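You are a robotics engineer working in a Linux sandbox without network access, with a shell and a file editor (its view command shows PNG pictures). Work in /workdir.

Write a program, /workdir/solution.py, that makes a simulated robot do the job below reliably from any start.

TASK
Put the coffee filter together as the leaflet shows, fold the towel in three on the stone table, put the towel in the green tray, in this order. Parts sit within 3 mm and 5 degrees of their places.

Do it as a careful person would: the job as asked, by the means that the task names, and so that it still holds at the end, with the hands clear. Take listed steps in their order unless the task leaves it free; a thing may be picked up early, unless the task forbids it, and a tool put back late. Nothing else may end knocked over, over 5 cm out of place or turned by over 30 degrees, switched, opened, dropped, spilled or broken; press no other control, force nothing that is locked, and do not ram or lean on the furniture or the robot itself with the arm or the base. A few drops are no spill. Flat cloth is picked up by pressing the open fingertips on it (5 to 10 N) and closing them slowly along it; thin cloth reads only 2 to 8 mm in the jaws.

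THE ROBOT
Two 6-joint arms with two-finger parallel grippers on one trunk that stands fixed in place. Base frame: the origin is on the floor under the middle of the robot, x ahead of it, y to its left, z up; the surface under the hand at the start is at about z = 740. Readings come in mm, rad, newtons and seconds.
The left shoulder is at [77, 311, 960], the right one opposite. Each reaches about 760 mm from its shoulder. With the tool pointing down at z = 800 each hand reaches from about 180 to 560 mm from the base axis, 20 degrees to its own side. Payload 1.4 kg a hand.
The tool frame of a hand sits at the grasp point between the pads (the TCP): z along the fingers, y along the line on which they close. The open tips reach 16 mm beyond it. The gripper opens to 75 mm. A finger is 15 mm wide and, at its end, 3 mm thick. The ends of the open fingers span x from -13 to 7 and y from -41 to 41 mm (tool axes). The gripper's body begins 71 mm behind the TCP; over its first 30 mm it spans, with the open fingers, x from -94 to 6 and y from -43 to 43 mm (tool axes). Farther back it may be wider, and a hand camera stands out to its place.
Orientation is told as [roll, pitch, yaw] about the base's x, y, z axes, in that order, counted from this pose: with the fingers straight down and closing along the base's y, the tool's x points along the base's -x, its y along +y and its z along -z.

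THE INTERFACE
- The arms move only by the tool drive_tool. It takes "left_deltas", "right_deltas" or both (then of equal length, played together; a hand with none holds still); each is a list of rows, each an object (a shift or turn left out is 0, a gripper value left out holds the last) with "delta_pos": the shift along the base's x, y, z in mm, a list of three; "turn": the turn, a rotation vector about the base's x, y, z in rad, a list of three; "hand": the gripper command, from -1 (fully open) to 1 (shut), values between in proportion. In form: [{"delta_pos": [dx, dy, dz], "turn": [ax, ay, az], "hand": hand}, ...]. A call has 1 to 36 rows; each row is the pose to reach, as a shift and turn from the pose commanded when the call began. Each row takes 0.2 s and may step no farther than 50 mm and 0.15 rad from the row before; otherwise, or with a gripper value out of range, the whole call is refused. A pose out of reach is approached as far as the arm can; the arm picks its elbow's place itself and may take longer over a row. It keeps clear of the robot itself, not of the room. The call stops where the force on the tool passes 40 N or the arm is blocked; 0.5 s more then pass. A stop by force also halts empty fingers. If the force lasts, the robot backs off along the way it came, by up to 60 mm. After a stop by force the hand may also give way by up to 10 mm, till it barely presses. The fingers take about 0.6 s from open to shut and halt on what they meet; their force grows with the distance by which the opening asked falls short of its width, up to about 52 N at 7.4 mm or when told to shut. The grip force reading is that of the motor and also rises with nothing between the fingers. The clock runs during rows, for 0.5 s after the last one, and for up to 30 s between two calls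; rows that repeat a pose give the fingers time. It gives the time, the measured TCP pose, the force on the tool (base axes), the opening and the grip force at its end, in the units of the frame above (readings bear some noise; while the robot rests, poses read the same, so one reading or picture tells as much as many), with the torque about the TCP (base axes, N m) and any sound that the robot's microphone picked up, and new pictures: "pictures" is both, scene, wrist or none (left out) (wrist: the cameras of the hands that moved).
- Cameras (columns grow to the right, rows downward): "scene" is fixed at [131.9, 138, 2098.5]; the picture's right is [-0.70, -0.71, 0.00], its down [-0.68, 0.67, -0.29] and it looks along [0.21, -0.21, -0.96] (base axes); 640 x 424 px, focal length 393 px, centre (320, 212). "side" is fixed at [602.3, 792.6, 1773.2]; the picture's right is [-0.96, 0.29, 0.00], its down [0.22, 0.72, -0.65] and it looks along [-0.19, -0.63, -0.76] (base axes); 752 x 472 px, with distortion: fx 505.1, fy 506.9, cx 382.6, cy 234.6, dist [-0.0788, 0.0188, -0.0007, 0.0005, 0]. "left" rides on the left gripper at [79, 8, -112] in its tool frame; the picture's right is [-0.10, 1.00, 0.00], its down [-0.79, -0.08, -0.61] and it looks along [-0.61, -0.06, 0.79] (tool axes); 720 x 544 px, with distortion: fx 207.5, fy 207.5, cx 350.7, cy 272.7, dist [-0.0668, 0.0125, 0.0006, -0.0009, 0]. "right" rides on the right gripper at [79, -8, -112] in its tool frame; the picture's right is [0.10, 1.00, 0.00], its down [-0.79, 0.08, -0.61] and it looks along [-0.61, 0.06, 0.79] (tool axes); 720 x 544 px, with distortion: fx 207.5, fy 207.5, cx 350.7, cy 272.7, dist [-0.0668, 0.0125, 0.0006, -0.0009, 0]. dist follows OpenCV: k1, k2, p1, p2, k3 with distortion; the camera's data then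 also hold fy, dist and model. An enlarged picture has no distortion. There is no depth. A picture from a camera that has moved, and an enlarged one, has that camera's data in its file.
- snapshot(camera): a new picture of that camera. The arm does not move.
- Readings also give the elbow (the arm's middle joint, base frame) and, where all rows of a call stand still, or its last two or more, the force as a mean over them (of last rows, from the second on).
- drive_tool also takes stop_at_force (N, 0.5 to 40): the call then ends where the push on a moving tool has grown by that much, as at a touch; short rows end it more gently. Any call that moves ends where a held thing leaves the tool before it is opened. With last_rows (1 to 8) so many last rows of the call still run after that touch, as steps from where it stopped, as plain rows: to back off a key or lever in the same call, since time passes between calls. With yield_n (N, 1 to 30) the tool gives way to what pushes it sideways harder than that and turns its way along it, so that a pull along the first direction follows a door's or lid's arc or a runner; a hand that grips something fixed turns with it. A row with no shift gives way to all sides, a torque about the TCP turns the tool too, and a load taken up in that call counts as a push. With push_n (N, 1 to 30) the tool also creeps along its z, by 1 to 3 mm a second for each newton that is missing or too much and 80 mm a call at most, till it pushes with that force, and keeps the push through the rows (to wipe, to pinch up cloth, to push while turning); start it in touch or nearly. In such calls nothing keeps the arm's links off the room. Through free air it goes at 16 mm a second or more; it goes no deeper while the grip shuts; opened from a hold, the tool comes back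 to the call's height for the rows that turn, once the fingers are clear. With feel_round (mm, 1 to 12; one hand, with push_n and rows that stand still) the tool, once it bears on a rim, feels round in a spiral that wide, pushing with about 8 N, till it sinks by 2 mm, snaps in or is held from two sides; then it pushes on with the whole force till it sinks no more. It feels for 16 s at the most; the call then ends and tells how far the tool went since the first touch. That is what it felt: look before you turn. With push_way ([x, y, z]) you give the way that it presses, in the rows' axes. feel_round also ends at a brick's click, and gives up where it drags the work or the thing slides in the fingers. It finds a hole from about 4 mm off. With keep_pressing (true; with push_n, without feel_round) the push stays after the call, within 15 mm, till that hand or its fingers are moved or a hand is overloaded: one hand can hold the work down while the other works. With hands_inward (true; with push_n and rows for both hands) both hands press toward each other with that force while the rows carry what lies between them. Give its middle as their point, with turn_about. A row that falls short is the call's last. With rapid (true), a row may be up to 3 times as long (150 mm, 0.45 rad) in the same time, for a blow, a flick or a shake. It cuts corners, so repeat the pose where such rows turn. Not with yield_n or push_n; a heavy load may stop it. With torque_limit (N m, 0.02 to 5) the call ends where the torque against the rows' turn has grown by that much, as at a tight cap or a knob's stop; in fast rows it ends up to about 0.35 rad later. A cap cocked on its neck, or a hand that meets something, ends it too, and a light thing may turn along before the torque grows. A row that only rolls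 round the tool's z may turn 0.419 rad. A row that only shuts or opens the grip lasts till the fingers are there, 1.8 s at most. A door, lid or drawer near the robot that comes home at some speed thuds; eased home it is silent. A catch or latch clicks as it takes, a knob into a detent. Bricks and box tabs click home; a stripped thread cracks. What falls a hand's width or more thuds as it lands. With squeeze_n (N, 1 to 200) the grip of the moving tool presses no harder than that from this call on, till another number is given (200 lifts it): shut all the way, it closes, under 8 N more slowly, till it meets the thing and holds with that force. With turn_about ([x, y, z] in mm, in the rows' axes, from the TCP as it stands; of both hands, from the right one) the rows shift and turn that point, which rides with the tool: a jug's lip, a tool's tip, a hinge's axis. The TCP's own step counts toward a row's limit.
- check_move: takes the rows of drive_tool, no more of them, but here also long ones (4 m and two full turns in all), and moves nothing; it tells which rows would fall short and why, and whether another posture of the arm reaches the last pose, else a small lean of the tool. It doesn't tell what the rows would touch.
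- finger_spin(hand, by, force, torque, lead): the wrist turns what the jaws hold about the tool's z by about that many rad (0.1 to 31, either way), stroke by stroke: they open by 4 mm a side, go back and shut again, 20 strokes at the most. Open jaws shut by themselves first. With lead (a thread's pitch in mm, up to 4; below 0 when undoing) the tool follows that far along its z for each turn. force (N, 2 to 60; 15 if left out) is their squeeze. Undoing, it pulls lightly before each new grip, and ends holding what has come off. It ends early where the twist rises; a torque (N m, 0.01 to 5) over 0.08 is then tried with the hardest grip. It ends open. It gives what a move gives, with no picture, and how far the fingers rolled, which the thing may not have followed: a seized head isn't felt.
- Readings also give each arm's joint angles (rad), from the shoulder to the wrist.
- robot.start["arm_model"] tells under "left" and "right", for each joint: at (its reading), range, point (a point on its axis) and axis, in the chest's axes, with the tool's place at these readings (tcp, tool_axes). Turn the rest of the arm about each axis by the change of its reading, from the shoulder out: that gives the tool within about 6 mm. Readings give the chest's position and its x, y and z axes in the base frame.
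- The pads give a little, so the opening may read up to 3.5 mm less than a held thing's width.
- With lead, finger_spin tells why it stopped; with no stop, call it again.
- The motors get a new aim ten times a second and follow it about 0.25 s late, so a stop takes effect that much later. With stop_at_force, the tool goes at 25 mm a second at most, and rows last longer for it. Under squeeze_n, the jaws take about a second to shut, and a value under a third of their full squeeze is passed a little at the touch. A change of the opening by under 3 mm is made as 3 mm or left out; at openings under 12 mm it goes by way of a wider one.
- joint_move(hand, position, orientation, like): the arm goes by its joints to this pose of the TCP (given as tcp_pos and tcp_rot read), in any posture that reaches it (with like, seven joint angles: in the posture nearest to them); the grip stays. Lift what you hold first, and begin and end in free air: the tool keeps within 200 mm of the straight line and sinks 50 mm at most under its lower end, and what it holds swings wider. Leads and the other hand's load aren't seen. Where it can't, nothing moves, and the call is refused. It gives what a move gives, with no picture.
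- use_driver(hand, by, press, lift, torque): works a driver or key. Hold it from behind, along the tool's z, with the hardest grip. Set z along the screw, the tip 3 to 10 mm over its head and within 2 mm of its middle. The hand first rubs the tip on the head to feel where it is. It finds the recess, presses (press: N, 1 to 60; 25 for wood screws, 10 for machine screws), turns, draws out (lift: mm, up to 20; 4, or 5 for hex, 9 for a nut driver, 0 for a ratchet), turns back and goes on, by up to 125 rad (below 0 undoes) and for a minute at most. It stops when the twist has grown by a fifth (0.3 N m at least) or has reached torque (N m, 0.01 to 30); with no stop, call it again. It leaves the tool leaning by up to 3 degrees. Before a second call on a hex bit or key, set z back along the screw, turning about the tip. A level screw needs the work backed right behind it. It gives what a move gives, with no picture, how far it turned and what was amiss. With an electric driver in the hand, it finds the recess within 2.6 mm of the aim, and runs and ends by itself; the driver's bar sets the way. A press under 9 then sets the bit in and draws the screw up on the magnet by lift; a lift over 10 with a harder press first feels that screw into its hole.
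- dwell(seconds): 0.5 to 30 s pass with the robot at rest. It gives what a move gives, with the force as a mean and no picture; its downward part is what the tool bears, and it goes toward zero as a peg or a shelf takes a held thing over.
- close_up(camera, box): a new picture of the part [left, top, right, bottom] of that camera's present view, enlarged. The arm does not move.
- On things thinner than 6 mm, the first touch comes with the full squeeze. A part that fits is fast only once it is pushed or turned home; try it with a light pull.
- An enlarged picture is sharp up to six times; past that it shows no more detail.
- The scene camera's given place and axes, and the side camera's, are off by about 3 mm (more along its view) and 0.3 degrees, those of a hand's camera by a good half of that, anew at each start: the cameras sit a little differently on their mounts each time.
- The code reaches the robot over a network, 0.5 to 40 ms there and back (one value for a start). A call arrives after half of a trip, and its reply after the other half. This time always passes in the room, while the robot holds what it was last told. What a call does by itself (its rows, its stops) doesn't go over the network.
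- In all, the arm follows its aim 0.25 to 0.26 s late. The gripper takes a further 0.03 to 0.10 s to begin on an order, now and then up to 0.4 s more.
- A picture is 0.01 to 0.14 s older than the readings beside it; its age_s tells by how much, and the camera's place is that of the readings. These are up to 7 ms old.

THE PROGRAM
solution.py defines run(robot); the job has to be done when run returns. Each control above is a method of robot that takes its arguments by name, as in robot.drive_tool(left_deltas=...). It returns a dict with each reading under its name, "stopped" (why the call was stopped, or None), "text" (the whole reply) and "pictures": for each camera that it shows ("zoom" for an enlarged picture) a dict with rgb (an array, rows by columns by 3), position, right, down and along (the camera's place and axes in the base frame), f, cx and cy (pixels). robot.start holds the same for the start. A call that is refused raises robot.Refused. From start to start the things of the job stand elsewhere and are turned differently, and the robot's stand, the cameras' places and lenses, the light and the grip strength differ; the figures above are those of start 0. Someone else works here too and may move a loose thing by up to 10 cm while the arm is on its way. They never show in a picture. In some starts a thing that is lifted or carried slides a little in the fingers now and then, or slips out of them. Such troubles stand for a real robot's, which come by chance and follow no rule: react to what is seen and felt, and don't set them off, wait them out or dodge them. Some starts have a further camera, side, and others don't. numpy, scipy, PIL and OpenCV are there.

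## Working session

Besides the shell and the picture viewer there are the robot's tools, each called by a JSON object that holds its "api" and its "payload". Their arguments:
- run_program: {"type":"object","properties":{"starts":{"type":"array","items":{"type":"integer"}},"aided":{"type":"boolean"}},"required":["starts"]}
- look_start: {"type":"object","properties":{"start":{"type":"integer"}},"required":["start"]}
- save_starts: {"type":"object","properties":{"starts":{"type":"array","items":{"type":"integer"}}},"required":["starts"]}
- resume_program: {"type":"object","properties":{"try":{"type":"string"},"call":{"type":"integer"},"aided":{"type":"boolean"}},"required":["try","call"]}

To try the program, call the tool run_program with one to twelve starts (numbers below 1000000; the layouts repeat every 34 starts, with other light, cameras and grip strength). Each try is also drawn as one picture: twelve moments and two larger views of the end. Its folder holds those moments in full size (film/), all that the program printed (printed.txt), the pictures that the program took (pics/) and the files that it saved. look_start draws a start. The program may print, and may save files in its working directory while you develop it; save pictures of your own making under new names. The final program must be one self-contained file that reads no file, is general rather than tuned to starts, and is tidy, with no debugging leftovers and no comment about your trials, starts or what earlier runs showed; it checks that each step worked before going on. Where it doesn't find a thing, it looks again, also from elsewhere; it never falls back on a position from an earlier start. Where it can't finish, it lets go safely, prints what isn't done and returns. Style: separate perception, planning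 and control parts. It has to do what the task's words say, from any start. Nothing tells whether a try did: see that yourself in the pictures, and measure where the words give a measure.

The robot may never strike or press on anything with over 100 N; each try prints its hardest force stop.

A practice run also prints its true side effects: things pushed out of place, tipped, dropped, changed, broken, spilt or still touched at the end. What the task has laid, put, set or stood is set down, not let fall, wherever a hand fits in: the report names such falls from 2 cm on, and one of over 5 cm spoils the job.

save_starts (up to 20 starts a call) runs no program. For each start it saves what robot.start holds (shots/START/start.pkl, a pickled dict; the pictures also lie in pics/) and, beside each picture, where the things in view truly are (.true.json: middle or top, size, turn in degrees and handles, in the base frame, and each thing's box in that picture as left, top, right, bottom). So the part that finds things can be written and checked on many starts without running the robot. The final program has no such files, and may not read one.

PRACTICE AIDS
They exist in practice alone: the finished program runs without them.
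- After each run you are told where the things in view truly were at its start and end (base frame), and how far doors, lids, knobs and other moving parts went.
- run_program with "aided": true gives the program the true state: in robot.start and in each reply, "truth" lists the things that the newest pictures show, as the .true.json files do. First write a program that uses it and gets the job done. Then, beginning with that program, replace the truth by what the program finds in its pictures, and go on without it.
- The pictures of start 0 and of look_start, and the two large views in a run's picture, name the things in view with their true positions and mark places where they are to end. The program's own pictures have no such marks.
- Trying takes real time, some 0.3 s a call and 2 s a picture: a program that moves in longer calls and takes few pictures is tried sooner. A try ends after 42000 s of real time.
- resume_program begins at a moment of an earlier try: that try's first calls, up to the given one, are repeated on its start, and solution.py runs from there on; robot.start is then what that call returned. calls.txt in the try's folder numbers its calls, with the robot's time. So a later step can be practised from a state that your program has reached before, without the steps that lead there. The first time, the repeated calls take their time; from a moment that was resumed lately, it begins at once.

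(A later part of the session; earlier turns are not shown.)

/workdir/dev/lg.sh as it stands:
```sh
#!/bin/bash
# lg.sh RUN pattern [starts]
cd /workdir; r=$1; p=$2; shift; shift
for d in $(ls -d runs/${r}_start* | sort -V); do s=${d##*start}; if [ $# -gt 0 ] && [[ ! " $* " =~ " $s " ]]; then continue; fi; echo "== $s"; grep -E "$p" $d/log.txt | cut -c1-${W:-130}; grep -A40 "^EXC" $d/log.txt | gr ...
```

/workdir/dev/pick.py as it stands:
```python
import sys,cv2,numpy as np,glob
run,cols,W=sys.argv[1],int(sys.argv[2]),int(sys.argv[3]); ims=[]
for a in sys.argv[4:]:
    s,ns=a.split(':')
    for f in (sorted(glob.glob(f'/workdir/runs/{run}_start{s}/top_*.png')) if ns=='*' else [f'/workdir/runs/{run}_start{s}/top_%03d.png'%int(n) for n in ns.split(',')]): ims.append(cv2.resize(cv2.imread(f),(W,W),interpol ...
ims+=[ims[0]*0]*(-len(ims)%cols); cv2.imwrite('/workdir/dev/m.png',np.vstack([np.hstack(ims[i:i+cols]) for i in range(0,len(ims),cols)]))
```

```bash
cd /workdir/dev; cat fl.py | cut -c1-260; ls ../runs/069_start276 | tr '\n' ' '; grep -n -E '^STEP' ../runs/069_start276/log.txt | head -30; awk '/STEP add \[.plunger/{f=1} f' ../runs/069_start276/log.txt | head -60 | cut -c1-200
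```

```text
TN={'cup':'plain filter cup','chamber':'pierced filter chamber','plunger':'filter plunger','lid':'filter lid'}
_track=Sight.track; FD={'ims':{},'J':None}
def track(self,guess,*a,**kw):
    p=_track(self,guess,*a,**kw); J=FD['J']; spy=J.rig.robot; n=spy.n; view=self.view
    if n not in FD['ims']: FD['ims']={n:np.clip(view.rgb*1.4,0,255).astype(np.uint8),'k':0}; FD['rec']=[]
    im=FD['ims'][n]; k=FD['ims']['k']; FD['ims']['k']+=1
    for q,col in ((guess,(255,255,0)),(p,(0,255,0) if p.seen>.3 else (255,0,0))):
        R=turn_onto(UP,q.axis)
        for u in view.project(q.centre+at(heading(np.arange(0,6.28,.2))*q.kind.radius,0)@R.T): cv2.circle(im,(int(u[0]),int(u[1])),2,col,-1)
    cv2.putText(im,'%d #%d %s %.2f t%.1f'%(start_no(),n,p.kind.name,p.seen,np.degrees(p.tilt)),(5,58+28*k),0,.9,(255,255,255),2); cv2.imwrite('p_%03d.jpg'%n,im[...,::-1])
    t=spy.truth.get(TN[p.kind.name]); e=p.point(p.kind.height/2)-t['centre']-toff(J.bench) if t else None
    if p.seen>.25 or a[0]<10: print('TRACK #%d'%n,p.kind.name,'seen %.2f'%p.seen,'moved',p.centre-guess.centre,'tilt %.1f/%s'%(np.degrees(p.tilt),t and t['tilt']),'err',e)
    FD['rec'].append((guess,a,p))
    if FD.get('save'): pickle.dump((view,J.bench.table_colours[J.side],FD['rec'],dict(spy.truth),toff(J.bench),J.arm.pose),open('p_%03d.pkl'%n,'wb'))
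    return p
Sight.track=track
def note(J,tag,x=0,side=False):
    T=J.rig.robot.truth
    if not T: return
    c=np.array(T[TN['cup']]['centre']); 
    if side: side_view(J.rig.robot,c+[0,0,60],70); cv2.imwrite('s_%03d.png'%J.rig.robot.n,J.rig.robot.last['pictures']['zoom']['rgb'][...,::-1])
    else: J.rig.robot.snapshot(camera=J.side)
    c=np.array(T[TN['cup']]['centre'])
    print('NOTE #%d'%J.rig.robot.n,tag,np.round(x,1),{n[:3]:((np.array(T[TN[n]]['centre'])-c).astype(int).tolist(),T[TN[n]]['tilt']) for n in TN if n!='cup' and TN[n] in T and norm((np.array(T[TN[n]]['centre'])-c)[:2])<30},'cup',c,T[TN['cup']]['tilt'])
def logged(cls,name):
    f=getattr(cls,name)
    def g(s,*a,**k):
        r=f(s,*a,**k); print('STEP',name,[getattr(getattr(x,'kind',x),'name','') for x in a[:1]],r if isinstance(r,(bool,np.bool_)) else '','built',s.built,[k.name for k in s.loose]); return r
    setattr(cls,name,g)
for _n in ('survey','add','relocate','leave','in_place','stand_up'): logged(FilterJob,_n)
_knob=Sight.shows_knob
def shows_knob(self,p):
    r=_knob(self,p); n=FD['J'].rig.robot.n; pickle.dump((self.view,FD['J'].bench.table_colours[FD['J'].side],p),open('k_%03d.pkl'%n,'wb')); print('STEP knob',r); return r
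Sight.shows_knob=shows_knob
_kc=Sight.knob_contrast
def knob_contrast(self,p):
    r=_kc(self,p); print('STEP lidknob %.2f'%r); return r
Sight.knob_contrast=knob_contrast
_firm=is_firm
def is_firm(h):
    print('FIRM',h.kind.name,'%.1f'%((PAD-h.point(h.kind.grip_level))@h.axis),'seen %.2f'%h.seen); return _firm(h)
for _n in ('slip_on','lower_into'):
    def _w(f,n=_n):
        def g(J,*a):
            h,u=f(J,*a)
            note(J,n,-99 if h is None or u is None else (J.placed(h).point(0)-u.point(h.kind.seat-u.kind.seat))); return h,u
        return g
    setattr(FilterJob,_n,_w(getattr(FilterJob,_n)))
_lt=lying_tube
def lying_tube(kind,sights,middle,ground):
    p=_lt(kind,sights,middle,ground); J=FD['J']; t=J.rig.robot.truth.get(TN[kind.name]); n=J.rig.robot.n
    print('LYING #%d'%n,kind.name,len(sights),'seen %.2f'%p.seen,'at',p.point(kind.height/2),'axis',p.axis,'err',t and p.point(kind.height/2)-t['centre']-toff(J.bench),t and t['tilt'])
    pickle.dump(([s.view for s in sights],middle,ground,J.bench.table_colours[J.side],dict(J.rig.robot.truth),toff(J.bench)),open('ly_%03d.pkl'%n,'wb')); return p
_grip,_rel=FilterJob.grip,FilterJob.release
def snap(J,tag):
    side_view(J.rig.robot,J.pad(),110); im=J.rig.robot.last['pictures']['zoom']['rgb']; w=im.shape[1]; im=np.clip(cv2.resize(im[:,w//2-236:w//2+236],(441,441))*1.3,0,255).astype(np.uint8)
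    cv2.putText(im,'%d #%d %s'%(start_no(),J.rig.robot.n,tag),(4,432),0,.8,(255,255,255),2); cv2.imwrite('top_%03d.png'%J.rig.robot.n,im[...,::-1])
def dev_grip(J,part,a):
    h=_grip(J,part,a)
    if part.lies: print('RIGHT take',np.round(angles_of(J.arm.aim[1]),2),'op',J.arm.opening); snap(J,'took')
    return h
def dev_rel(J,kind):
    up=sys._getframe(1).f_code.co_name=='stand_up'
    if up: print('RIGHT give',np.round(angles_of(J.arm.aim[1]),2),'op',J.arm.opening,J.rig.stopped); snap(J,'set')
    _rel(J,kind)
    if up: J.rig.robot.snapshot(camera=J.side); print('RIGHT then',J.rig.robot.truth[TN[kind.name]]['tilt'])
FilterJob.grip,FilterJob.release=dev_grip,dev_rel
_ul=upturned_lid
def upturned_lid(sights,middle,ground):
    p=_ul(sights,middle,ground); J=FD['J']; t=J.rig.robot.truth.get(TN['lid']); n=J.rig.robot.n
    print('LYING #%d'%n,'lid',len(sights),'seen %.2f'%p.seen,'at',p.point(13),'axis',p.axis,'err',t and p.point(13)-t['centre']-toff(J.bench),t and t['tilt']); return p
cal.pkl calls.txt ck_cal.pkl film film.png k_223.pkl log.txt ly_296.pkl ly_342.pkl ly_388.pkl p_053.jpg p_056.jpg p_059.jpg p_062.jpg p_066.jpg p_080.jpg p_085.jpg p_091.jpg p_094.jpg p_097.jpg p_100.jpg p_104.jpg p_115.jpg p_118.jpg p_125.jpg p_129.jpg p_143.jpg p_147.jpg p_154.jpg p_157.jpg p_160.jpg p_171.jpg p_176.jpg p_180.jpg p_193.jpg p_197.jpg p_206.jpg p_215.jpg p_220.jpg p_227.jpg p_245.jpg p_256.jpg p_259.jpg p_262.jpg p_265.jpg p_268.jpg p_271.jpg p_274.jpg p_302.jpg p_305.jpg p_308.jpg p_311.jpg p_314.jpg p_317.jpg p_320.jpg p_348.jpg p_351.jpg p_354.jpg p_357.jpg p_360.jpg p_363.jpg p_366.jpg pics printed.txt solution.py 33:STEP survey []  built 0 ['cup', 'chamber', 'plunger', 'lid']
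50:STEP relocate ['cup'] False built 0 ['cup', 'chamber', 'plunger', 'lid']
64:STEP survey []  built 0 ['cup', 'chamber', 'plunger', 'lid']
82:STEP relocate ['cup'] True built 0 ['cup', 'chamber', 'plunger', 'lid']
124:STEP in_place ['chamber'] True built 1 ['plunger', 'lid']
125:STEP leave ['chamber'] True built 2 ['plunger', 'lid']
126:STEP add ['chamber'] True built 2 ['plunger', 'lid']
161:STEP knob True
162:STEP in_place ['plunger'] True built 2 ['lid']
163:STEP leave ['plunger'] True built 3 ['lid']
164:STEP add ['plunger'] True built 3 ['lid']
183:STEP add ['lid'] False built 3 []
204:STEP lidknob 0.00
206:STEP lidknob -0.32
208:STEP lidknob -1.12
217:STEP survey []  built 3 ['lid']
240:STEP lidknob 0.00
242:STEP lidknob -0.43
244:STEP lidknob -1.13
253:STEP survey []  built 3 ['lid']
276:STEP lidknob 0.00
278:STEP lidknob -0.35
280:STEP lidknob -1.09
289:STEP survey []  built 3 ['lid']
STEP add ['plunger'] True built 3 ['lid']
#225 t=229/296 l[10] [456.4, 299.0, 807.4] F[-0.6, -0.1, 1.1] op 38.0 
TRACK #227 lid seen 0.79 moved [ 1.7 -1.9  0.2] tilt 1.0/0 err [ 4.3 -1.   0.5]
#228 t=231/298 l[1] [464.0, 296.3, 806.7] F[-3.3, 0.5, 1.5] op 38.0 
#230 t=232/300 l[1] [461.4, 296.6, 805.7] F[3.3, 0.6, -0.4] op 38.0 
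#232 t=234/302 l[1] [461.4, 297.1, 807.1] F[2.8, 0.9, -0.5] op 38.0 
#234 t=237/305 l[3] [460.7, 295.5, 780.1] F[-1.3, -0.3, 1.0] op 38.0 {'stop_at_force': 12.0}
#236 t=239/307 l[1] [462.9, 297.4, 779.7] F[-0.8, 0.9, 0.3] op 38.0 
#238 t=241/308 l[1] [461.7, 296.6, 779.3] F[2.6, 0.2, -1.0] op 38.0 
#240 t=242/310 l[1] [462.3, 297.5, 780.9] F[4.4, 0.0, -0.5] op 38.0 
#241 t=245/313 l[1] [463.3, 297.4, 781.6] F[0.5, 0.3, 0.4] op 14.5 {'squeeze_n': 20.0}
#242 t=246/314 l[2] [463.3, 297.1, 781.5] F[-1.4, -0.9, -0.3] op 14.0 {'squeeze_n': 45.0}
#243 t=247/316 l[2] [460.6, 296.9, 801.4] F[-0.7, 0.9, -2.5] op 14.0 
TRACK #245 lid seen 0.69 moved [-0.7 -0.2 -0.8] tilt 1.2/0 err [ 4.1 -0.   0. ]
FIRM lid 0.9 seen 0.69
#246 t=250/321 l[10] [440.6, 297.9, 924.0] F[0.8, 0.0, -0.6] op 0.0  heard: thud stopped in row 6 (left hand): the held thing left the tool; the commanded pose is now the measured one
#247 t=251/322 l[4] [388.3, 305.0, 926.8] F[3.8, -1.3, 0.4] op 0.0 
#249 t=254/324 l[2] [388.4, 305.6, 926.2] F[3.1, -0.4, 0.7] op 38.0 
#250 t=255/325 l[3] [387.7, 306.1, 956.5] F[0.7, -0.3, -1.3] op 38.0 
STEP add ['lid'] False built 3 []
#251 t=257/327 l[7] [168.0, 327.2, 1035.4] F[-0.7, -0.8, -2.2] op 38.0 
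#254 t=260/331 l[7] [405.9, 249.9, 926.7] F[-3.2, 1.1, -0.4] op 75.0 
TRACK #256 lid seen 0.78 moved [-5.  -6.7 18.2] tilt 36.5/142 err [-5.3 -1.7 14.2]
TRACK #256 plunger seen 0.63 moved [ -7.4 -10.8  25.7] tilt 35.7/0 err [ 25.6 -33.2 -38.4]
#257 t=263/334 l[7] [405.4, 232.7, 930.6] F[-3.0, 1.8, -1.0] op 75.0 
TRACK #259 lid seen 0.64 moved [  2.  -10.2  11.7] tilt 26.1/142 err [ 3.4 -5.5  8.1]
TRACK #259 chamber seen 0.26 moved [-15.4   4.3  -2.4] tilt 18.9/0 err [ -3.6 -87.1  -2.5]
TRACK #259 lid seen 0.26 moved [-15.2   4.8  -3.5] tilt 19.1/142 err [-32.3 -40.2 105.3]
TRACK #259 cup seen 0.61 moved [ 10.2  12.8 -36.3] tilt 25.0/0 err [ 43.8 -32.6 -35.6]
TRACK #259 chamber seen 0.61 moved [ 11.9  17.8 -45.7] tilt 21.8/0 err [ 44.5 -32.  -96.3]
TRACK #259 plunger seen 0.52 moved [-14.3 -23.4  48.9] tilt 13.5/0 err [ 22.4 -56.2 -11.7]
#260 t=267/339 l[14] [410.1, 256.9, 931.2] F[-3.8, -0.3, -1.2] op 75.0 
#263 t=270/342 l[3] [389.4, 345.3, 930.6] F[3.3, -0.7, 0.6] op 75.0 
TRACK #265 chamber seen 0.51 moved [2.3 2.8 2. ] tilt 1.5/0 err [ 4.7  3.9 -0. ]
TRACK #265 lid seen 0.51 moved [2.4 3.4 1. ] tilt 1.5/142 err [-34.7  45.7 110. ]
#266 t=273/345 l[6] [393.0, 348.4, 930.1] F[-2.6, -0.5, -1.0] op 75.0 
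TRACK #268 chamber seen 0.42 moved [5.6 3.9 2.5] tilt 3.5/0 err [8.2 3.7 0.5]
TRACK #268 lid seen 0.42 moved [5.8 4.6 1.8] tilt 3.9/142 err [-31.4  47.2 110.8]
#269 t=278/351 l[17] [449.1, 498.8, 929.7] F[-4.6, -1.7, -2.1] op 75.0 
#272 t=281/354 l[7] [460.5, 487.9, 930.8] F[-5.2, -2.4, -1.7] op 75.0 
STEP lidknob 0.00
#276 t=285/359 l[12] [376.8, 303.8, 930.4] F[3.1, 0.2, 1.1] op 75.0 
STEP lidknob -0.32
#279 t=288/363 l[8] [381.7, 294.8, 929.5] F[-3.3, -0.2, -1.3] op 75.0 
STEP lidknob -1.12
#282 t=292/367 l[9] [408.9, 255.8, 930.4] F[-3.5, 1.4, -2.0] op 75.0 
#285 t=295/371 l[8] [410.4, 246.0, 930.1] F[-3.8, 1.0, -0.6] op 75.0 
#288 t=300/376 l[15] [438.2, 236.5, 930.2] F[-4.4, 1.4, -1.1] op 75.0 
#291 t=306/382 l[21] [422.7, 241.6, 931.0] F[-3.2, -0.9, -1.1] op 75.0 
#294 t=312/389 l[26] [424.1, 272.1, 929.5] F[-3.8, -1.2, -1.7] op 75.0 
LYING #296 lid 5 seen 0.54 at [438.6 259.1 760.8] axis [ 0.5  0.3 -0.8] err [ 3.2  1.3 -1.2] 142
LYING #296 cup 5 seen 0.41 at [427.9 253.1 776. ] axis [ 1.  -0.1 -0. ] err [ 31.6 -45.7  -1. ] 0
LYING #296 chamber 5 seen 0.37 at [423.9 251.1 776. ] axis [1. 0. 0.] err [ 28.6 -47.7 -57. ] 0
STEP survey []  built 3 ['lid']
FILTERFAIL the hand has no room to take a part of the filter
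#297 t=318/395 l[15] [167.0, 327.5, 1032.1] F[-0.6, 1.0, -2.0] op 75.0 
#300 t=321/398 l[7] [407.4, 250.7, 933.7] F[-1.8, 0.4, -1.1] op 75.0 
TRACK #302 lid seen 0.49 moved [ 3.6 -9.2  4.8] tilt 29.5/142 err [ 3.8 -4.2  1.1]
TRACK #302 plunger seen 0.52 moved [ -7.9 -12.6  26.5] tilt 31.2/0 err [ 25.  -51.4 -36.7]
#303 t=324/402 l[7] [404.8, 232.3, 931.4] F[-3.2, 1.3, -0.7] op 75.0 
```

```bash
cd /workdir/dev; W=170 ./lg.sh 069 '^(TROUBLE|PACKET|WIPE|TRAY|LIFTED|DRAWN|LANE|DONE|Not done)|stopped in.*force' 252 286 304 372 406 277 279 281
```

```text
== 252
LANE None
LANE (array([ 500., -140.]), 0.5, {'left': (array([520.7, -94.5]), array([ 245.2, -167.3])), 'right': (array([287.7, -85.1]), array([ 265.1, -369.2]))})
TROUBLE #458 there is no clear way for the hands run>from_one_hand>carry
WIPE #670 turn_back [2.0, 2.0] span 266 hem before 252 after 268 z [ 4 20]
WIPE #703 turn_back [2.3, 2.5] span 228 hem before 241 after 260 z [ 6 23]
TROUBLE #773 the hands have no room to lay the towel run>from_both_hands>lift>go>first_fit
WIPE #825 turn_back [2.5, 2.7] span 212 hem before 219 after 261 z [ 1 17]
TROUBLE #851 there is no clear way for the hands run>from_one_hand>carry
TROUBLE #879 the hands have no room to lay the towel run>from_both_hands>lift>go>first_fit
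TROUBLE #995 the hands have no room to lay the towel run>from_both_hands>change_hold>go>first_fit
TROUBLE #1103 the hands have no room to lay the towel run>from_both_hands>lift>go>first_fit
TROUBLE #1168 there is no clear way for the hands run>from_one_hand>carry
run>run>run>attempt>run>from_table>dev_sv>    if self.rig.robot.t>DEV.get('limit',1e9): raise SystemError('time')>SystemError: time>
== 277
LANE (array([ 561.9, -102.2]), 0.06521717829880047, {'left': (array([ 404.2, -142.5]), array([294.7, 120.6])), 'right': (array([434.3,   9.8]), array([ 360. , -265.4]))})
WIPE #324 turn_back [1.8, 2.3] span 264 hem before 259 after 278 z [11  4]
WIPE #361 turn_back [2.6, 2.1] span 236 hem before 233 after 273 z [10  8]
WIPE #390 turn_back [2.6, 2.6] span 260 hem before 255 after 277 z [13  3]
WIPE #426 turn_back [2.6, 1.8] span 243 hem before 240 after 279 z [7 8]
WIPE #457 fold [1.8, 2.3] span 257 hem before 261 after 263 z [12  4]
PACKET #462 t556 flaw 1 true [ 6  7  5 17] hems 277 263 286 x 129 out 418 at [ 54 361] z 12
TRAY #462-474 off [-4  3] turn -1 z 751.0 True
PACKET #478 t583 flaw 3 true [ 6  7  5 17] hems 277 263 284 x 131 out 158 at [  6 181] z 12
LIFTED [2.9, 2.6]
DRAWN inset 18 [2.9, 2.6] True
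WIPE #496 draw [2.9, 2.6] span 218 hem before 219 after 280 z [16  5]
PACKET #501 t621 flaw 35 true [18  4  5 17] hems 282 280 288 x 163 out -6 at [2 3] z 16
TRAY #501-513 off [-1  0] turn 1 z 751.0 True
LANE (array([ 561.9, -102.2]), 0.06521717829880047, {'left': (array([ 404.2, -142.5]), array([294.7, 120.6])), 'right': (array([434.3,   9.8]), array([ 360. , -265.4]))})
WIPE #585 turn_back [2.6, 2.6] span 226 hem before 226 after 245 z [16  2]
WIPE #650 fold [1.8, 2.1] span 253 hem before 250 after 271 z [10 19]
PACKET #655 t887 flaw 30 true [16  3  0 16] hems 271 282 291 x 158 out 439 at [ 86 374] z 19
WIPE #681 fold [1.8, 2.3] span 245 hem before 242 after 278 z [15 22]
PACKET #686 t935 flaw 13 true [2 7 8 3] hems 278 282 297 x 133 out 419 at [ 59 358] z 22
TRAY #686-698 off [-2  4] turn -1 z 751.0 True
PACKET #702 t962 flaw 12 true [2 7 8 3] hems 278 282 296 x 131 out 159 at [  2 181] z 22
LIFTED [1.8, 3.1]
LIFTED [1.8, 3.1]
WIPE #718 draw [1.8, 3.1] span 230 hem before 240 after 275 z [14 24]
PACKET #723 t998 flaw 11 true [5 7 8 5] hems 275 284 287 x 139 out 157 at [ -2 180] z 24
LIFTED [2.9, 2.9]
DRAWN inset 40 [3.1, 2.9] True
WIPE #741 draw [3.1, 2.9] span 221 hem before 209 after 275 z [17 19]
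PACKET #746 t1037 flaw 12 true [3 5 6 2] hems 275 280 284 x 140 out -15 at [ 1 -2] z 19
TRAY #746-758 off [-4  2] turn 0 z 751.0 True
PACKET #762 t1063 flaw 12 true [3 5 6 2] hems 274 280 283 x 141 out -16 at [3 2] z 18
DONE t1069 towel 849
== 279
LANE (array([559.3,  99.3]), 0.025519991821338017, {'left': (array([442.4, -23.7]), array([343.5, 243.6])), 'right': (array([397.9, 155.2]), array([ 382.6, -129.4]))})
WIPE #453 turn_back [1.9, 1.9] span 274 hem before 255 after 274 z [5 6]
WIPE #489 fold [2.2, 2.2] span 250 hem before 246 after 273 z [2 1]
PACKET #494 t603 flaw 18 true [ 7  8 12 11] hems 282 273 295 x 140 out 322 at [-22 263] z 2
TRAY #494-506 off [0 6] turn -1 z 751.0 True
PACKET #510 t629 flaw 19 true [ 7  8 12 11] hems 282 273 295 x 142 out 159 at [  0 177] z 2
LIFTED [3.0, 1.9]
LIFTED [3.0, 1.9]
WIPE #525 draw [3.0, 1.9] span 229 hem before 240 after 265 z [4 3]
PACKET #530 t662 flaw 17 true [ 4 12 14  8] hems 287 265 289 x 145 out 162 at [  4 175] z 4
TRAY #530-542 off [-3  5] turn -1 z 751.0 True
PACKET #546 t685 flaw 17 true [ 4 12 14  8] hems 287 265 291 x 145 out 166 at [  1 184] z 4
LIFTED [3.3, 2.6]
DRAWN inset 47 [3.3, 2.6] True
WIPE #564 draw [3.3, 2.6] span 223 hem before 230 after 277 z [5 5]
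PACKET #569 t727 flaw 26 true [ 7 12 16  6] hems 284 277 299 x 155 out -5 at [-3  4] z 19
TRAY #569-581 off [-5  1] turn -1 z 751.0 True
PACKET #585 t754 flaw 20 true [ 6 12 16  6] hems 283 279 300 x 149 out -11 at [-4  3] z 19
DONE t760 towel 479
== 281
LANE (array([578.2, -40.9]), 0.01984150910618565, {'left': (array([ 460. , -133.3]), array([362.5, 134.5])), 'right': (array([455.8,  76.7]), array([ 369. , -194.8]))})
WIPE #333 turn_back [2.3, 2.3] span 243 hem before 238 after 278 z [ 3 19]
WIPE #417 turn_back [2.3, 1.9] span 221 hem before 222 after 219 z [8 3]
WIPE #448 fold [1.9, 1.9] span 258 hem before 256 after 279 z [4 3]
PACKET #453 t613 flaw 2 true [0 1 1 0] hems 279 280 284 x 131 out 390 at [  4 336] z 8
TRAY #453-465 off [0 2] turn 1 z 751.0 True
PACKET #469 t640 flaw 2 true [0 1 1 0] hems 279 280 284 x 130 out 151 at [ -1 175] z 8
LIFTED [2.3, 3.0]
LIFTED [2.3, 3.0]
WIPE #484 draw [2.3, 3.0] span 214 hem before 219 after 274 z [3 8]
PACKET #489 t678 flaw 5 true [4 2 4 3] hems 274 283 279 x 131 out 149 at [  2 172] z 8
LIFTED [1.9, 3.0]
LIFTED [1.9, 3.0]
WIPE #505 draw [1.9, 3.0] span 212 hem before 223 after 263 z [7 1]
PACKET #510 t713 flaw 13 true [ 7 10  5  2] hems 263 279 276 x 142 out 154 at [  0 171] z 7
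TRAY #510-522 off [-1  0] turn -0 z 751.0 True
PACKET #526 t735 flaw 13 true [ 7 10  5  2] hems 263 279 276 x 142 out 169 at [  1 187] z 7
LIFTED [2.7, 3.4]
DRAWN inset 55 [2.7, 3.4] True
WIPE #543 draw [2.7, 3.4] span 206 hem before 197 after 225 z [21 17]
PACKET #548 t771 flaw 148 true [99 40 21 92] hems 225 267 299 x 277 out 123 at [-14  42] z 21
#552 t=782/1866 r[3] [506.5, -43.3, 784.0] F[3.6, 3.6, 5.5] op 20.1 {'stop_at_force': 14.0} stopped in row 3 (right hand): the force on the tool changed by as much as was
TRAY #548-560 off [205 320] turn 87 z 751.0 True
#566 t=802/1897 r[3] [504.4, -42.6, 784.6] F[-6.4, -3.7, 0.2] op 20.5 {'stop_at_force': 14.0} stopped in row 3 (right hand): the force on the tool changed by as much as w
TRAY #562-574 off [206 320] turn 87 z 751.0 True
TRAY #576-588 off [10  0] turn 3 z 751.0 True
TRAY #590-602 off [2 0] turn -1 z 751.0 True
LANE (array([578.2, -40.9]), 0.01984150910618565, {'left': (array([ 460. , -133.3]), array([362.5, 134.5])), 'right': (array([455.8,  76.7]), array([ 369. , -194.8]))})
WIPE #659 turn_back [2.7, 1.9] span 246 hem before 234 after 259 z [2 2]
WIPE #689 fold [2.3, 1.9] span 244 hem before 240 after 275 z [ 5 21]
PACKET #694 t1013 flaw 16 true [3 6 6 1] hems 275 281 291 x 144 out 424 at [  6 365] z 21
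TRAY #694-706 off [0 0] turn 1 z 751.0 True
PACKET #710 t1038 flaw 15 true [3 6 6 1] hems 275 281 291 x 144 out 173 at [  0 191] z 21
LIFTED [3.0, 3.0]
DRAWN inset 26 [3.0, 3.0] True
WIPE #728 draw [3.0, 3.0] span 222 hem before 222 after 257 z [ 9 31]
PACKET #733 t1075 flaw 24 true [10 13  4  1] hems 257 284 291 x 152 out -9 at [13  4] z 31
TRAY #733-745 off [3 0] turn 0 z 751.0 True
PACKET #749 t1099 flaw 24 true [10 13  4  1] hems 257 283 290 x 152 out -7 at [16  3] z 30
DONE t1106 towel 878
== 286
LANE None
#250 t=250/372 r[5] [370.6, -104.7, 764.1] F[0.4, 1.0, 7.9] op 74.8  stops so far: 1, the hardest at 44 N stopped in row 3 (right hand): the force on the tool passed its 
#273 t=279/431 r[5] [372.0, -100.0, 764.9] F[1.7, -0.2, 10.8] op 74.7  stops so far: 2, the hardest at 44 N stopped in row 3 (right hand): the force on the tool passed it
LANE (array([460., -40.]), 0.7000000000000001, {'left': (array([479.3, -62.9]), array([ 223.8, -189.1])), 'right': (array([299. , -97.2]), array([ 333.3, -380.1]))})
TROUBLE #426 the hands have no room to lay the towel run>from_one_hand>go>first_fit
TROUBLE #443 the hands have no room to lay the towel run>from_one_hand>go>first_fit
WIPE #655 turn_back [1.8, 1.6] span 258 hem before 262 after 268 z [ 2 16]
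WIPE #686 turn_back [2.2, 2.2] span 197 hem before 205 after 242 z [7 2]
WIPE #715 fold [1.8, 2.2] span 237 hem before 250 after 271 z [ 9 26]
PACKET #720 t1097 flaw 14 true [ 4 10  4  8] hems 271 279 288 x 138 out 446 at [-15 446] z 26
#728 t=1109/2967 r[9] [229.5, -534.6, 762.9] F[-2.7, 2.9, 9.9] op 2.7  stops so far: 3, the hardest at 53 N stopped in row 9 (right hand): the force on the tool passed it
TRAY #722-736 off [-94   3] turn -1 z 751.0 True
TRAY #738-752 off [-45   7] turn -1 z 751.0 True
TRAY #754-766 off [-7  5] turn -1 z 751.0 True
TRAY #768-780 off [-6  6] turn -0 z 751.0 True
TRAY #782-794 off [-6  6] turn -0 z 751.0 True
TRAY #796-808 off [-5  6] turn -0 z 751.0 True
TRAY #810-822 off [-5  5] turn -0 z 751.0 True
TRAY #824-836 off [-5  6] turn -0 z 751.0 True
TRAY #838-850 off [-6  6] turn -1 z 751.0 True
TRAY #852-864 off [-6  6] turn -0 z 751.0 True
TRAY #866-878 off [-4  6] turn -1 z 751.0 True
TRAY #880-892 off [-6  6] turn -1 z 751.0 True
TRAY #894-906 off [-4  6] turn -0 z 751.0 True
TRAY #908-920 off [-7  6] turn -1 z 751.0 True
TRAY #922-934 off [-6  6] turn -0 z 751.0 True
TRAY #936-948 off [-5  6] turn -1 z 751.0 True
TRAY #950-962 off [-5  6] turn -0 z 751.0 True
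TRAY #964-976 off [-6  6] turn -0 z 751.0 True
TRAY #978-990 off [-4  6] turn -0 z 751.0 True
TRAY #992-1004 off [-5  6] turn -0 z 751.0 True
TRAY #1006-1018 off [-6  6] turn -0 z 751.0 True
TRAY #1020-1032 off [-5  6] turn -0 z 751.0 True
TRAY #1034-1046 off [-5  6] turn -0 z 751.0 True
TRAY #1048-1060 off [-6  6] turn -0 z 751.0 True
TRAY #1062-1074 off [-5  6] turn -1 z 751.0 True
TRAY #1076-1088 off [-6  6] turn -0 z 751.0 True
TRAY #1090-1102 off [-4  6] turn -0 z 751.0 True
TRAY #1104-1116 off [-6  6] turn -0 z 751.0 True
TRAY #1118-1130 off [-5  6] turn -0 z 751.0 True
TRAY #1132-1144 off [-5  6] turn -0 z 751.0 True
TRAY #1146-1158 off [-5  6] turn -0 z 751.0 True
TRAY #1160-1172 off [-5  6] turn -1 z 751.0 True
TRAY #1174-1186 off [-6  6] turn -1 z 751.0 True
TRAY #1188-1200 off [-6  6] turn -1 z 751.0 True
TRAY #1202-1214 off [-7  6] turn -1 z 751.0 True
TRAY #1216-1228 off [-5  7] turn -0 z 751.0 True
TRAY #1230-1242 off [-4  6] turn -1 z 751.0 True
TRAY #1244-1256 off [2 6] turn 1 z 751.0 True
LANE (array([460., -40.]), 0.7000000000000001, {'left': (array([479.3, -62.9]), array([ 223.8, -189.1])), 'right': (array([299. , -97.2]), array([ 333.3, -380.1]))})
TROUBLE #1300 the hands have no room to lay the towel run>from_one_hand>go>first_fit
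TROUBLE #1350 the hands have no room to lay the towel run>from_both_hands>lift>go>first_fit
WIPE #1411 turn_back [1.6, 1.9] span 204 hem before 205 after 233 z [18 15]
WIPE #1442 turn_back [2.2, 2.5] span 199 hem before 199 after 252 z [15  3]
run>run>run>attempt>run>from_table>dev_sv>    if self.rig.robot.t>DEV.get('limit',1e9): raise SystemError('time')>SystemError: time>
== 304
#120 t=135/132 r[2] [515.0, -61.0, 794.8] F[-6.9, -2.4, -0.9] op 54.9 {'stop_at_force': 10.0} stopped in row 2 (right hand): the force on the tool changed by as much as w
#254 t=255/278 r[2] [584.9, -159.0, 776.5] F[3.6, 0.4, 5.4] op 14.5 {'stop_at_force': 10.0} stopped in row 2 (right hand): the force on the tool changed by as much as was
LANE None
LANE (array([ 520., -100.]), 0.7000000000000001, {'left': (array([ 520., -100.]), array([ 264.4, -226.1])), 'right': (array([ 420.2, -105.6]), array([ 454.5, -388.6]))})
TROUBLE #426 the hands have no room to lay the towel run>from_one_hand>go>first_fit
WIPE #504 turn_back [3.1, 1.9] span 247 hem before 245 after 254 z [2 6]
WIPE #573 fold [1.9, 2.7] span 220 hem before 238 after 258 z [5 7]
PACKET #578 t762 flaw 25 true [18 12  5 15] hems 258 277 287 x 135 out 352 at [ 91 329] z 7
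TRAY #578-591 off [3 5] turn -1 z 751.0 True
PACKET #595 t795 flaw 24 true [18 12  5 15] hems 258 277 288 x 135 out 145 at [ -4 167] z 7
LIFTED [2.9, 3.9]
DRAWN inset 22 [2.9, 3.9] True
WIPE #613 draw [2.9, 3.9] span 222 hem before 228 after 269 z [ 8 12]
PACKET #618 t835 flaw 16 true [15  7  5 16] hems 269 285 287 x 136 out -6 at [-14 -10] z 12
TRAY #618-631 off [-4  1] turn -1 z 751.0 True
PACKET #639 t872 flaw 16 true [15  8  5 16] hems 268 285 287 x 136 out 509 at [178 487] z 13
DONE t989 towel 669
== 372
#111 t=128/128 r[2] [506.3, -58.1, 795.2] F[-0.1, 0.6, 1.8] op 54.6 {'stop_at_force': 10.0} stopped in row 2 (right hand): the force on the tool changed by as much as was
LANE None
LANE (array([ 500., -120.]), 0.7000000000000001, {'left': (array([511.3, -71.3]), array([ 255.7, -197.4])), 'right': (array([430.8, -99.9]), array([ 465.1, -382.8]))})
TROUBLE #430 the hands have no room to lay the towel run>from_both_hands>lift>go>first_fit
TROUBLE #450 the hands have no room to lay the towel run>from_one_hand>go>first_fit
WIPE #599 turn_back [1.9, 1.9] span 242 hem before 234 after 260 z [2 1]
TROUBLE #663 the hands have no room to lay the towel run>from_one_hand>go>first_fit
TROUBLE #814 the hands have no room to lay the towel run>from_one_hand>go>first_fit
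WIPE #894 turn_back [2.5, 1.9] span 230 hem before 220 after 233 z [ 2 12]
TROUBLE #906 the hands have no room to lay the towel run>from_one_hand>go>first_fit
TROUBLE #923 the hands have no room to lay the towel run>from_one_hand>go>first_fit
WIPE #991 turn_back [2.2, 2.5] span 231 hem before 223 after 244 z [7 1]
WIPE #1031 turn_back [2.5, 2.5] span 212 hem before 200 after 238 z [1 2]
TROUBLE #1048 there is no clear way for the hands run>from_one_hand>carry
TROUBLE #1090 the hands have no room to lay the towel run>from_one_hand>go>first_fit
TROUBLE #1121 the hands have no room to lay the towel run>from_one_hand>go>first_fit
WIPE #1207 turn_back [2.8, 3.1] span 217 hem before 217 after 251 z [ 2 14]
WIPE #1237 turn_back [2.5, 2.5] span 232 hem before 232 after 256 z [ 1 13]
TROUBLE #1258 the hands have no room to lay the towel run>from_one_hand>go>first_fit
TROUBLE #1305 the hands have no room to lay the towel run>from_one_hand>go>first_fit
TROUBLE #1318 there is no clear way for the hands run>from_one_hand>carry
TROUBLE #1342 there is no clear way for the hands run>from_one_hand>carry
Not done: fold the towel and put it in the tray. Reason: there is no clear way for the hands.
DONE t2343 towel 2040
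== 406
#139 t=150/152 r[2] [516.4, -60.3, 792.9] F[-0.1, 0.6, 2.4] op 54.8 {'stop_at_force': 10.0} stopped in row 2 (right hand): the force on the tool changed by as much as was
LANE None
LANE (array([ 520., -100.]), 0.7000000000000001, {'left': (array([ 520., -100.]), array([ 264.4, -226.1])), 'right': (array([ 420.2, -105.6]), array([ 454.5, -388.6]))})
WIPE #548 turn_back [2.4, 1.9] span 236 hem before 235 after 265 z [ 4 19]
WIPE #585 fold [2.2, 2.0] span 216 hem before 240 after 273 z [21 31]
PACKET #593 t749 flaw 16 true [15  8  1 24] hems 276 266 297 x 139 out 345 at [ 23 342] z 26
TRAY #593-606 off [5 3] turn -1 z 751.0 True
PACKET #610 t782 flaw 16 true [15  8  1 24] hems 276 266 297 x 139 out 158 at [ 33 178] z 26
TRAY #612-625 off [-7  0] turn -1 z 751.0 True
LANE (array([ 520., -100.]), 0.7000000000000001, {'left': (array([ 520., -100.]), array([ 264.4, -226.1])), 'right': (array([ 420.2, -105.6]), array([ 454.5, -388.6]))})
WIPE #830 fold [2.2, 2.3] span 245 hem before 265 after 277 z [7 3]
PACKET #835 t1255 flaw 17 true [ 5  8 12  8] hems 277 284 303 x 138 out 371 at [-88 379] z 7
LANE (array([ 520., -100.]), 0.7000000000000001, {'left': (array([ 520., -100.]), array([ 264.4, -226.1])), 'right': (array([ 420.2, -105.6]), array([ 454.5, -388.6]))})
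TROUBLE #958 there is no clear way for the hands run>from_one_hand>carry
TROUBLE #989 the hands have no room to lay the towel run>from_both_hands>lift>go>first_fit
WIPE #1261 turn_back [2.9, 2.6] span 211 hem before 227 after 230 z [1 4]
TROUBLE #1296 there is no clear way for the hands run>from_one_hand>carry
TROUBLE #1310 the hands have no room to lay the towel run>from_one_hand>go>first_fit
WIPE #1377 turn_back [1.9, 2.4] span 255 hem before 243 after 264 z [10  9]
run>run>run>attempt>run>from_table>dev_sv>    if self.rig.robot.t>DEV.get('limit',1e9): raise SystemError('time')>SystemError: time>
```

```bash
cd /workdir/dev; awk '/^PACKET #720/{f=1} f' ../runs/069_start286/log.txt | head -60 | cut -c1-190; echo; awk '/^PACKET #610/{f=1} f' ../runs/069_start406/log.txt | head -24 | cut -c1-190; python3 pick.py 069 5 320 286:720,738,754,768,782 406:593,610,627,835 2>&1 | tail -1; ls ../runs/069_start406 | grep -E 'top_(59|6[0-3]|83)'| tr '\n' ' ';  ls ../runs/069_start286 | grep -E 'top_7'| tr '\n' ' '; ls ../runs/069_start{286,406} | grep ck_ | tr '\n' ' '
```

```text
PACKET #720 t1097 flaw 14 true [ 4 10  4  8] hems 271 279 288 x 138 out 446 at [-15 446] z 26
LOOK #722 surv [[-96, 149, 9], [-120, -121, 26], [-238, -123, 1], [-211, 154, 12]] [114, 271, 120, 279] 0.35 767.0 hems [(287, 2, 12, 17)] 
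#723 t=1103/2960 r[14] [175.0, -479.1, 789.6] F[0.4, -1.0, 0.3] op 21.4  stops so far: 2, the hardest at 44 N
SLIDE True 21.4 [ 0.4 -1.   0.3]
#724 t=1103/2961 r[1] [176.5, -486.4, 788.3] F[1.0, -0.3, -1.2] op 21.4  stops so far: 2, the hardest at 44 N
#725 t=1104/2961 r[1] [176.5, -485.3, 790.0] F[0.2, 2.0, -0.6] op 21.4  stops so far: 2, the hardest at 44 N
#726 t=1106/2962 r[3] [176.0, -483.5, 763.1] F[-1.3, 1.4, 0.2] op 21.4 {'stop_at_force': 14.0} stops so far: 2, the hardest at 44 N
SLIDE True 21.4 [-1.3  1.4  0.2]
#727 t=1107/2964 r[2] [175.0, -483.8, 763.3] F[0.7, 0.4, 2.8] op 2.7 {'squeeze_n': 50.0} stops so far: 2, the hardest at 44 N
#728 t=1109/2967 r[9] [229.5, -534.6, 762.9] F[-2.7, 2.9, 9.9] op 2.7  stops so far: 3, the hardest at 53 N stopped in row 9 (right hand): the force on the tool passed its limit at 53 N (the
SLIDE False 2.7 [-2.7  2.9  9.9]
#729 t=1110/2969 r[2] [231.2, -533.0, 763.3] F[-1.3, 3.1, 9.4] op 19.6  stops so far: 3, the hardest at 53 N
#730 t=1112/2970 r[6] [233.1, -540.3, 946.3] F[0.0, -0.4, -0.2] op 19.6  stops so far: 3, the hardest at 53 N
#731 t=1113/2971 r[2] [227.9, -533.9, 948.2] F[-0.3, 0.8, -2.3] op 44.7  stops so far: 3, the hardest at 53 N
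#734 t=1117/2975 r[10] [183.6, -334.8, 1030.7] F[-1.1, -0.7, -1.0] op 44.7  stops so far: 3, the hardest at 53 N
TRAY #722-736 off [-94   3] turn -1 z 751.0 True
LOOK #738 surv [[-96, 149, 9], [-120, -121, 26], [-238, -123, 1], [-211, 154, 12]] [114, 271, 120, 279] 0.35 767.0 hems [(287, 2, 12, 17)] 
#739 t=1123/2981 r[15] [174.8, -473.0, 789.3] F[-0.7, -0.3, 0.7] op 19.6  stops so far: 3, the hardest at 53 N
SLIDE True 19.6 [-0.7 -0.3  0.7]
#740 t=1124/2981 r[1] [179.7, -480.2, 785.3] F[-0.3, 0.4, -0.9] op 19.6  stops so far: 3, the hardest at 53 N
#741 t=1124/2982 r[1] [177.1, -478.5, 788.1] F[-0.3, 0.6, -1.4] op 19.6  stops so far: 3, the hardest at 53 N
#742 t=1126/2983 r[3] [175.9, -476.1, 762.2] F[-0.7, 0.3, 2.0] op 19.6 {'stop_at_force': 14.0} stops so far: 3, the hardest at 53 N
SLIDE True 19.6 [-0.7  0.3  2. ]
#743 t=1127/2984 r[2] [176.0, -477.0, 761.7] F[-0.5, 0.3, 2.0] op 2.7 {'squeeze_n': 50.0} stops so far: 3, the hardest at 53 N
#744 t=1129/2986 r[5] [222.6, -524.5, 770.6] F[0.0, -0.2, 5.1] op 2.9  stops so far: 3, the hardest at 53 N
SLIDE False 2.9 [ 0.  -0.2  5.1]
#745 t=1130/2987 r[2] [240.9, -544.3, 770.8] F[0.5, -0.4, -0.3] op 19.9  stops so far: 3, the hardest at 53 N
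#746 t=1132/2988 r[7] [246.4, -549.8, 949.0] F[0.3, -0.4, -1.8] op 19.9  stops so far: 3, the hardest at 53 N
#747 t=1133/2989 r[2] [242.1, -543.5, 951.1] F[-1.5, 0.5, -1.3] op 44.9  stops so far: 3, the hardest at 53 N
#750 t=1137/2993 r[9] [182.4, -334.7, 1028.9] F[-1.0, -0.1, -1.7] op 44.9  stops so far: 3, the hardest at 53 N
TRAY #738-752 off [-45   7] turn -1 z 751.0 True
LOOK #754 surv [[-96, 148, 9], [-120, -121, 26], [-238, -123, 1], [-211, 153, 12]] [114, 271, 120, 279] 0.35 767.0 hems [(288, 2, 12, 17)] 
#755 t=1142/2999 r[13] [210.7, -502.5, 789.4] F[-0.4, 0.2, 0.7] op 19.9  stops so far: 3, the hardest at 53 N
SLIDE True 19.9 [-0.4  0.2  0.7]
#756 t=1143/2999 r[1] [217.0, -509.4, 787.0] F[-0.3, 0.5, -1.4] op 19.9  stops so far: 3, the hardest at 53 N
#757 t=1144/3000 r[1] [212.5, -507.2, 789.1] F[0.5, -0.1, -1.9] op 19.9  stops so far: 3, the hardest at 53 N
#758 t=1146/3001 r[3] [213.7, -508.3, 764.9] F[-0.4, 0.2, 0.7] op 19.9 {'stop_at_force': 14.0} stops so far: 3, the hardest at 53 N
SLIDE True 19.9 [-0.4  0.2  0.7]
#759 t=1147/3002 r[2] [214.1, -508.3, 764.6] F[2.7, -3.5, 2.6] op 2.5 {'squeeze_n': 50.0} stops so far: 3, the hardest at 53 N
#760 t=1148/3005 r[5] [227.9, -532.5, 766.9] F[0.9, -1.3, -1.5] op 2.9  stops so far: 3, the hardest at 53 N
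SLIDE True 2.9 [ 0.9 -1.3 -1.5]
#761 t=1150/3005 r[2] [240.9, -545.1, 768.5] F[2.5, -1.5, -0.8] op 19.9  stops so far: 3, the hardest at 53 N
#762 t=1151/3007 r[6] [246.2, -551.0, 949.8] F[1.0, 0.2, -1.2] op 19.9  stops so far: 3, the hardest at 53 N
#763 t=1152/3007 r[2] [241.1, -544.4, 951.2] F[0.9, -1.8, -0.7] op 44.9  stops so far: 3, the hardest at 53 N
#764 t=1155/3009 r[9] [183.3, -332.8, 1031.3] F[-0.8, 0.0, -2.5] op 44.9  stops so far: 3, the hardest at 53 N
TRAY #754-766 off [-7  5] turn -1 z 751.0 True
LOOK #768 surv [[-96, 148, 9], [-120, -121, 26], [-238, -124, 1], [-211, 153, 12]] [114, 271, 120, 279] 0.35 767.0 hems [(287, 2, 11, 17)] 
#769 t=1160/3015 r[14] [204.6, -496.8, 788.0] F[-1.3, 0.1, 1.8] op 19.9  stops so far: 3, the hardest at 53 N
SLIDE True 19.9 [-1.3  0.1  1.8]
#770 t=1161/3015 r[1] [209.7, -507.2, 787.1] F[0.1, 0.7, -0.9] op 19.9  stops so far: 3, the hardest at 53 N
#771 t=1162/3016 r[1] [204.9, -499.9, 788.8] F[1.8, -2.1, -1.5] op 19.9  stops so far: 3, the hardest at 53 N
#772 t=1163/3017 r[3] [205.9, -503.1, 765.2] F[-0.2, -0.2, 1.1] op 19.9 {'stop_at_force': 14.0} stops so far: 3, the hardest at 53 N
SLIDE True 19.9 [-0.2 -0.2  1.1]
#773 t=1164/3018 r[2] [205.9, -504.3, 764.7] F[0.7, -0.2, 4.1] op 2.7 {'squeeze_n': 50.0} stops so far: 3, the hardest at 53 N
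#774 t=1166/3021 r[5] [205.3, -507.6, 769.4] F[-0.6, 2.5, 1.4] op 2.7  stops so far: 3, the hardest at 53 N
SLIDE True 2.7 [-0.6  2.5  1.4]
#775 t=1167/3022 r[2] [210.7, -514.1, 768.0] F[-2.9, 1.3, 1.2] op 19.6  stops so far: 3, the hardest at 53 N
#776 t=1169/3023 r[7] [217.6, -520.2, 949.9] F[-0.1, -1.1, -0.2] op 19.6  stops so far: 3, the hardest at 53 N
#777 t=1170/3024 r[2] [213.2, -513.8, 951.3] F[1.4, -2.3, 1.0] op 44.7  stops so far: 3, the hardest at 53 N
#778 t=1173/3025 r[10] [183.0, -335.6, 1030.9] F[-0.8, 0.5, -0.7] op 44.7  stops so far: 3, the hardest at 53 N

PACKET #610 t782 flaw 16 true [15  8  1 24] hems 276 266 297 x 139 out 158 at [ 33 178] z 26
LOOK #612 surv [[-152, -126, 21], [-169, 149, 26], [-293, 142, 10], [-244, -119, 1]] [94, 276, 124, 266] 0.35 768.0 hems [(298, 2, 2, 3)] 
#613 t=791/1793 r[27] [433.8, -196.9, 787.3] F[0.0, -0.1, 0.3] op 20.4 
SLIDE True 20.4 [ 0.  -0.1  0.3]
#614 t=792/1794 r[1] [439.2, -192.7, 785.9] F[-2.2, -1.8, 1.7] op 20.4 
#615 t=792/1795 r[1] [435.1, -193.2, 787.0] F[-1.8, -1.0, -0.6] op 20.4 
#616 t=794/1796 r[3] [436.0, -192.5, 762.6] F[-0.1, 0.8, 1.4] op 20.4 {'stop_at_force': 14.0}
SLIDE True 20.4 [-0.1  0.8  1.4]
#617 t=796/1797 r[2] [436.4, -192.4, 761.6] F[-3.3, -1.1, 3.1] op 2.8 {'squeeze_n': 50.0}
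#618 t=802/1806 r[30] [315.6, -351.8, 802.7] F[-3.1, 0.4, -1.4] op 2.6 
#619 t=808/1814 r[29] [325.6, -519.8, 765.7] F[0.4, -1.0, 0.7] op 2.6 
SLIDE True 2.6 [ 0.4 -1.   0.7]
#620 t=810/1815 r[2] [326.2, -520.5, 763.9] F[1.2, -0.3, 0.5] op 19.6 
#621 t=811/1817 r[6] [331.3, -522.8, 951.0] F[1.0, 0.5, -0.6] op 19.6 
#622 t=812/1817 r[2] [325.5, -518.7, 952.8] F[0.5, 1.1, -0.5] op 44.6 
#623 t=814/1819 r[7] [172.8, -336.4, 1028.4] F[-0.1, -2.4, 0.3] op 44.6 
TRAY #612-625 off [-7  0] turn -1 z 751.0 True
LOOK #627 surv [[-150, -128, 21], [-167, 147, 26], [-291, 140, 10], [-242, -121, 1]] [94, 276, 124, 266] 0.35 768.0 hems [(299, 2, 12, 2)] 
LANE (array([ 520., -100.]), 0.7000000000000001, {'left': (array([ 520., -100.]), array([ 264.4, -226.1])), 'right': (array([ 420.2, -105.6]), array([ 454.5, -388.6]))})
#628 t=822/1828 r[16] [469.3, -302.0, 761.2] F[-0.4, -0.8, 1.5] op 35.6 
#629 t=822/1830 r[1] [468.3, -302.9, 759.6] F[4.2, -0.3, -0.9] op 35.8 
#630 t=827/1846 r[16] [462.2, -295.7, 758.3] F[1.0, -0.9, 8.1] op 12.5 {'push_n': 7.0, 'push_way': [0, 0, -1], 'squeeze_n': 15.0}
STIFF {'right': 12.5}
#631 t=828/1850 r[2] [461.7, -295.2, 758.1] F[0.6, -1.4, 8.1] op 10.3 {'push_n': 7.0, 'push_way': [0, 0, -1], 'squeeze_n': 32.0}
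top_593.png top_610.png top_612.png top_627.png top_638.png top_835.png top_837.png top_704.png top_720.png top_722.png top_738.png top_754.png top_768.png top_782.png top_796.png ck_cal.pkl ck_f_717.pkl ck_filter.pkl ck_cal.pkl ck_f_590.pkl ck_f_607.pkl ck_f_832.pkl ck_filter.pkl 
```

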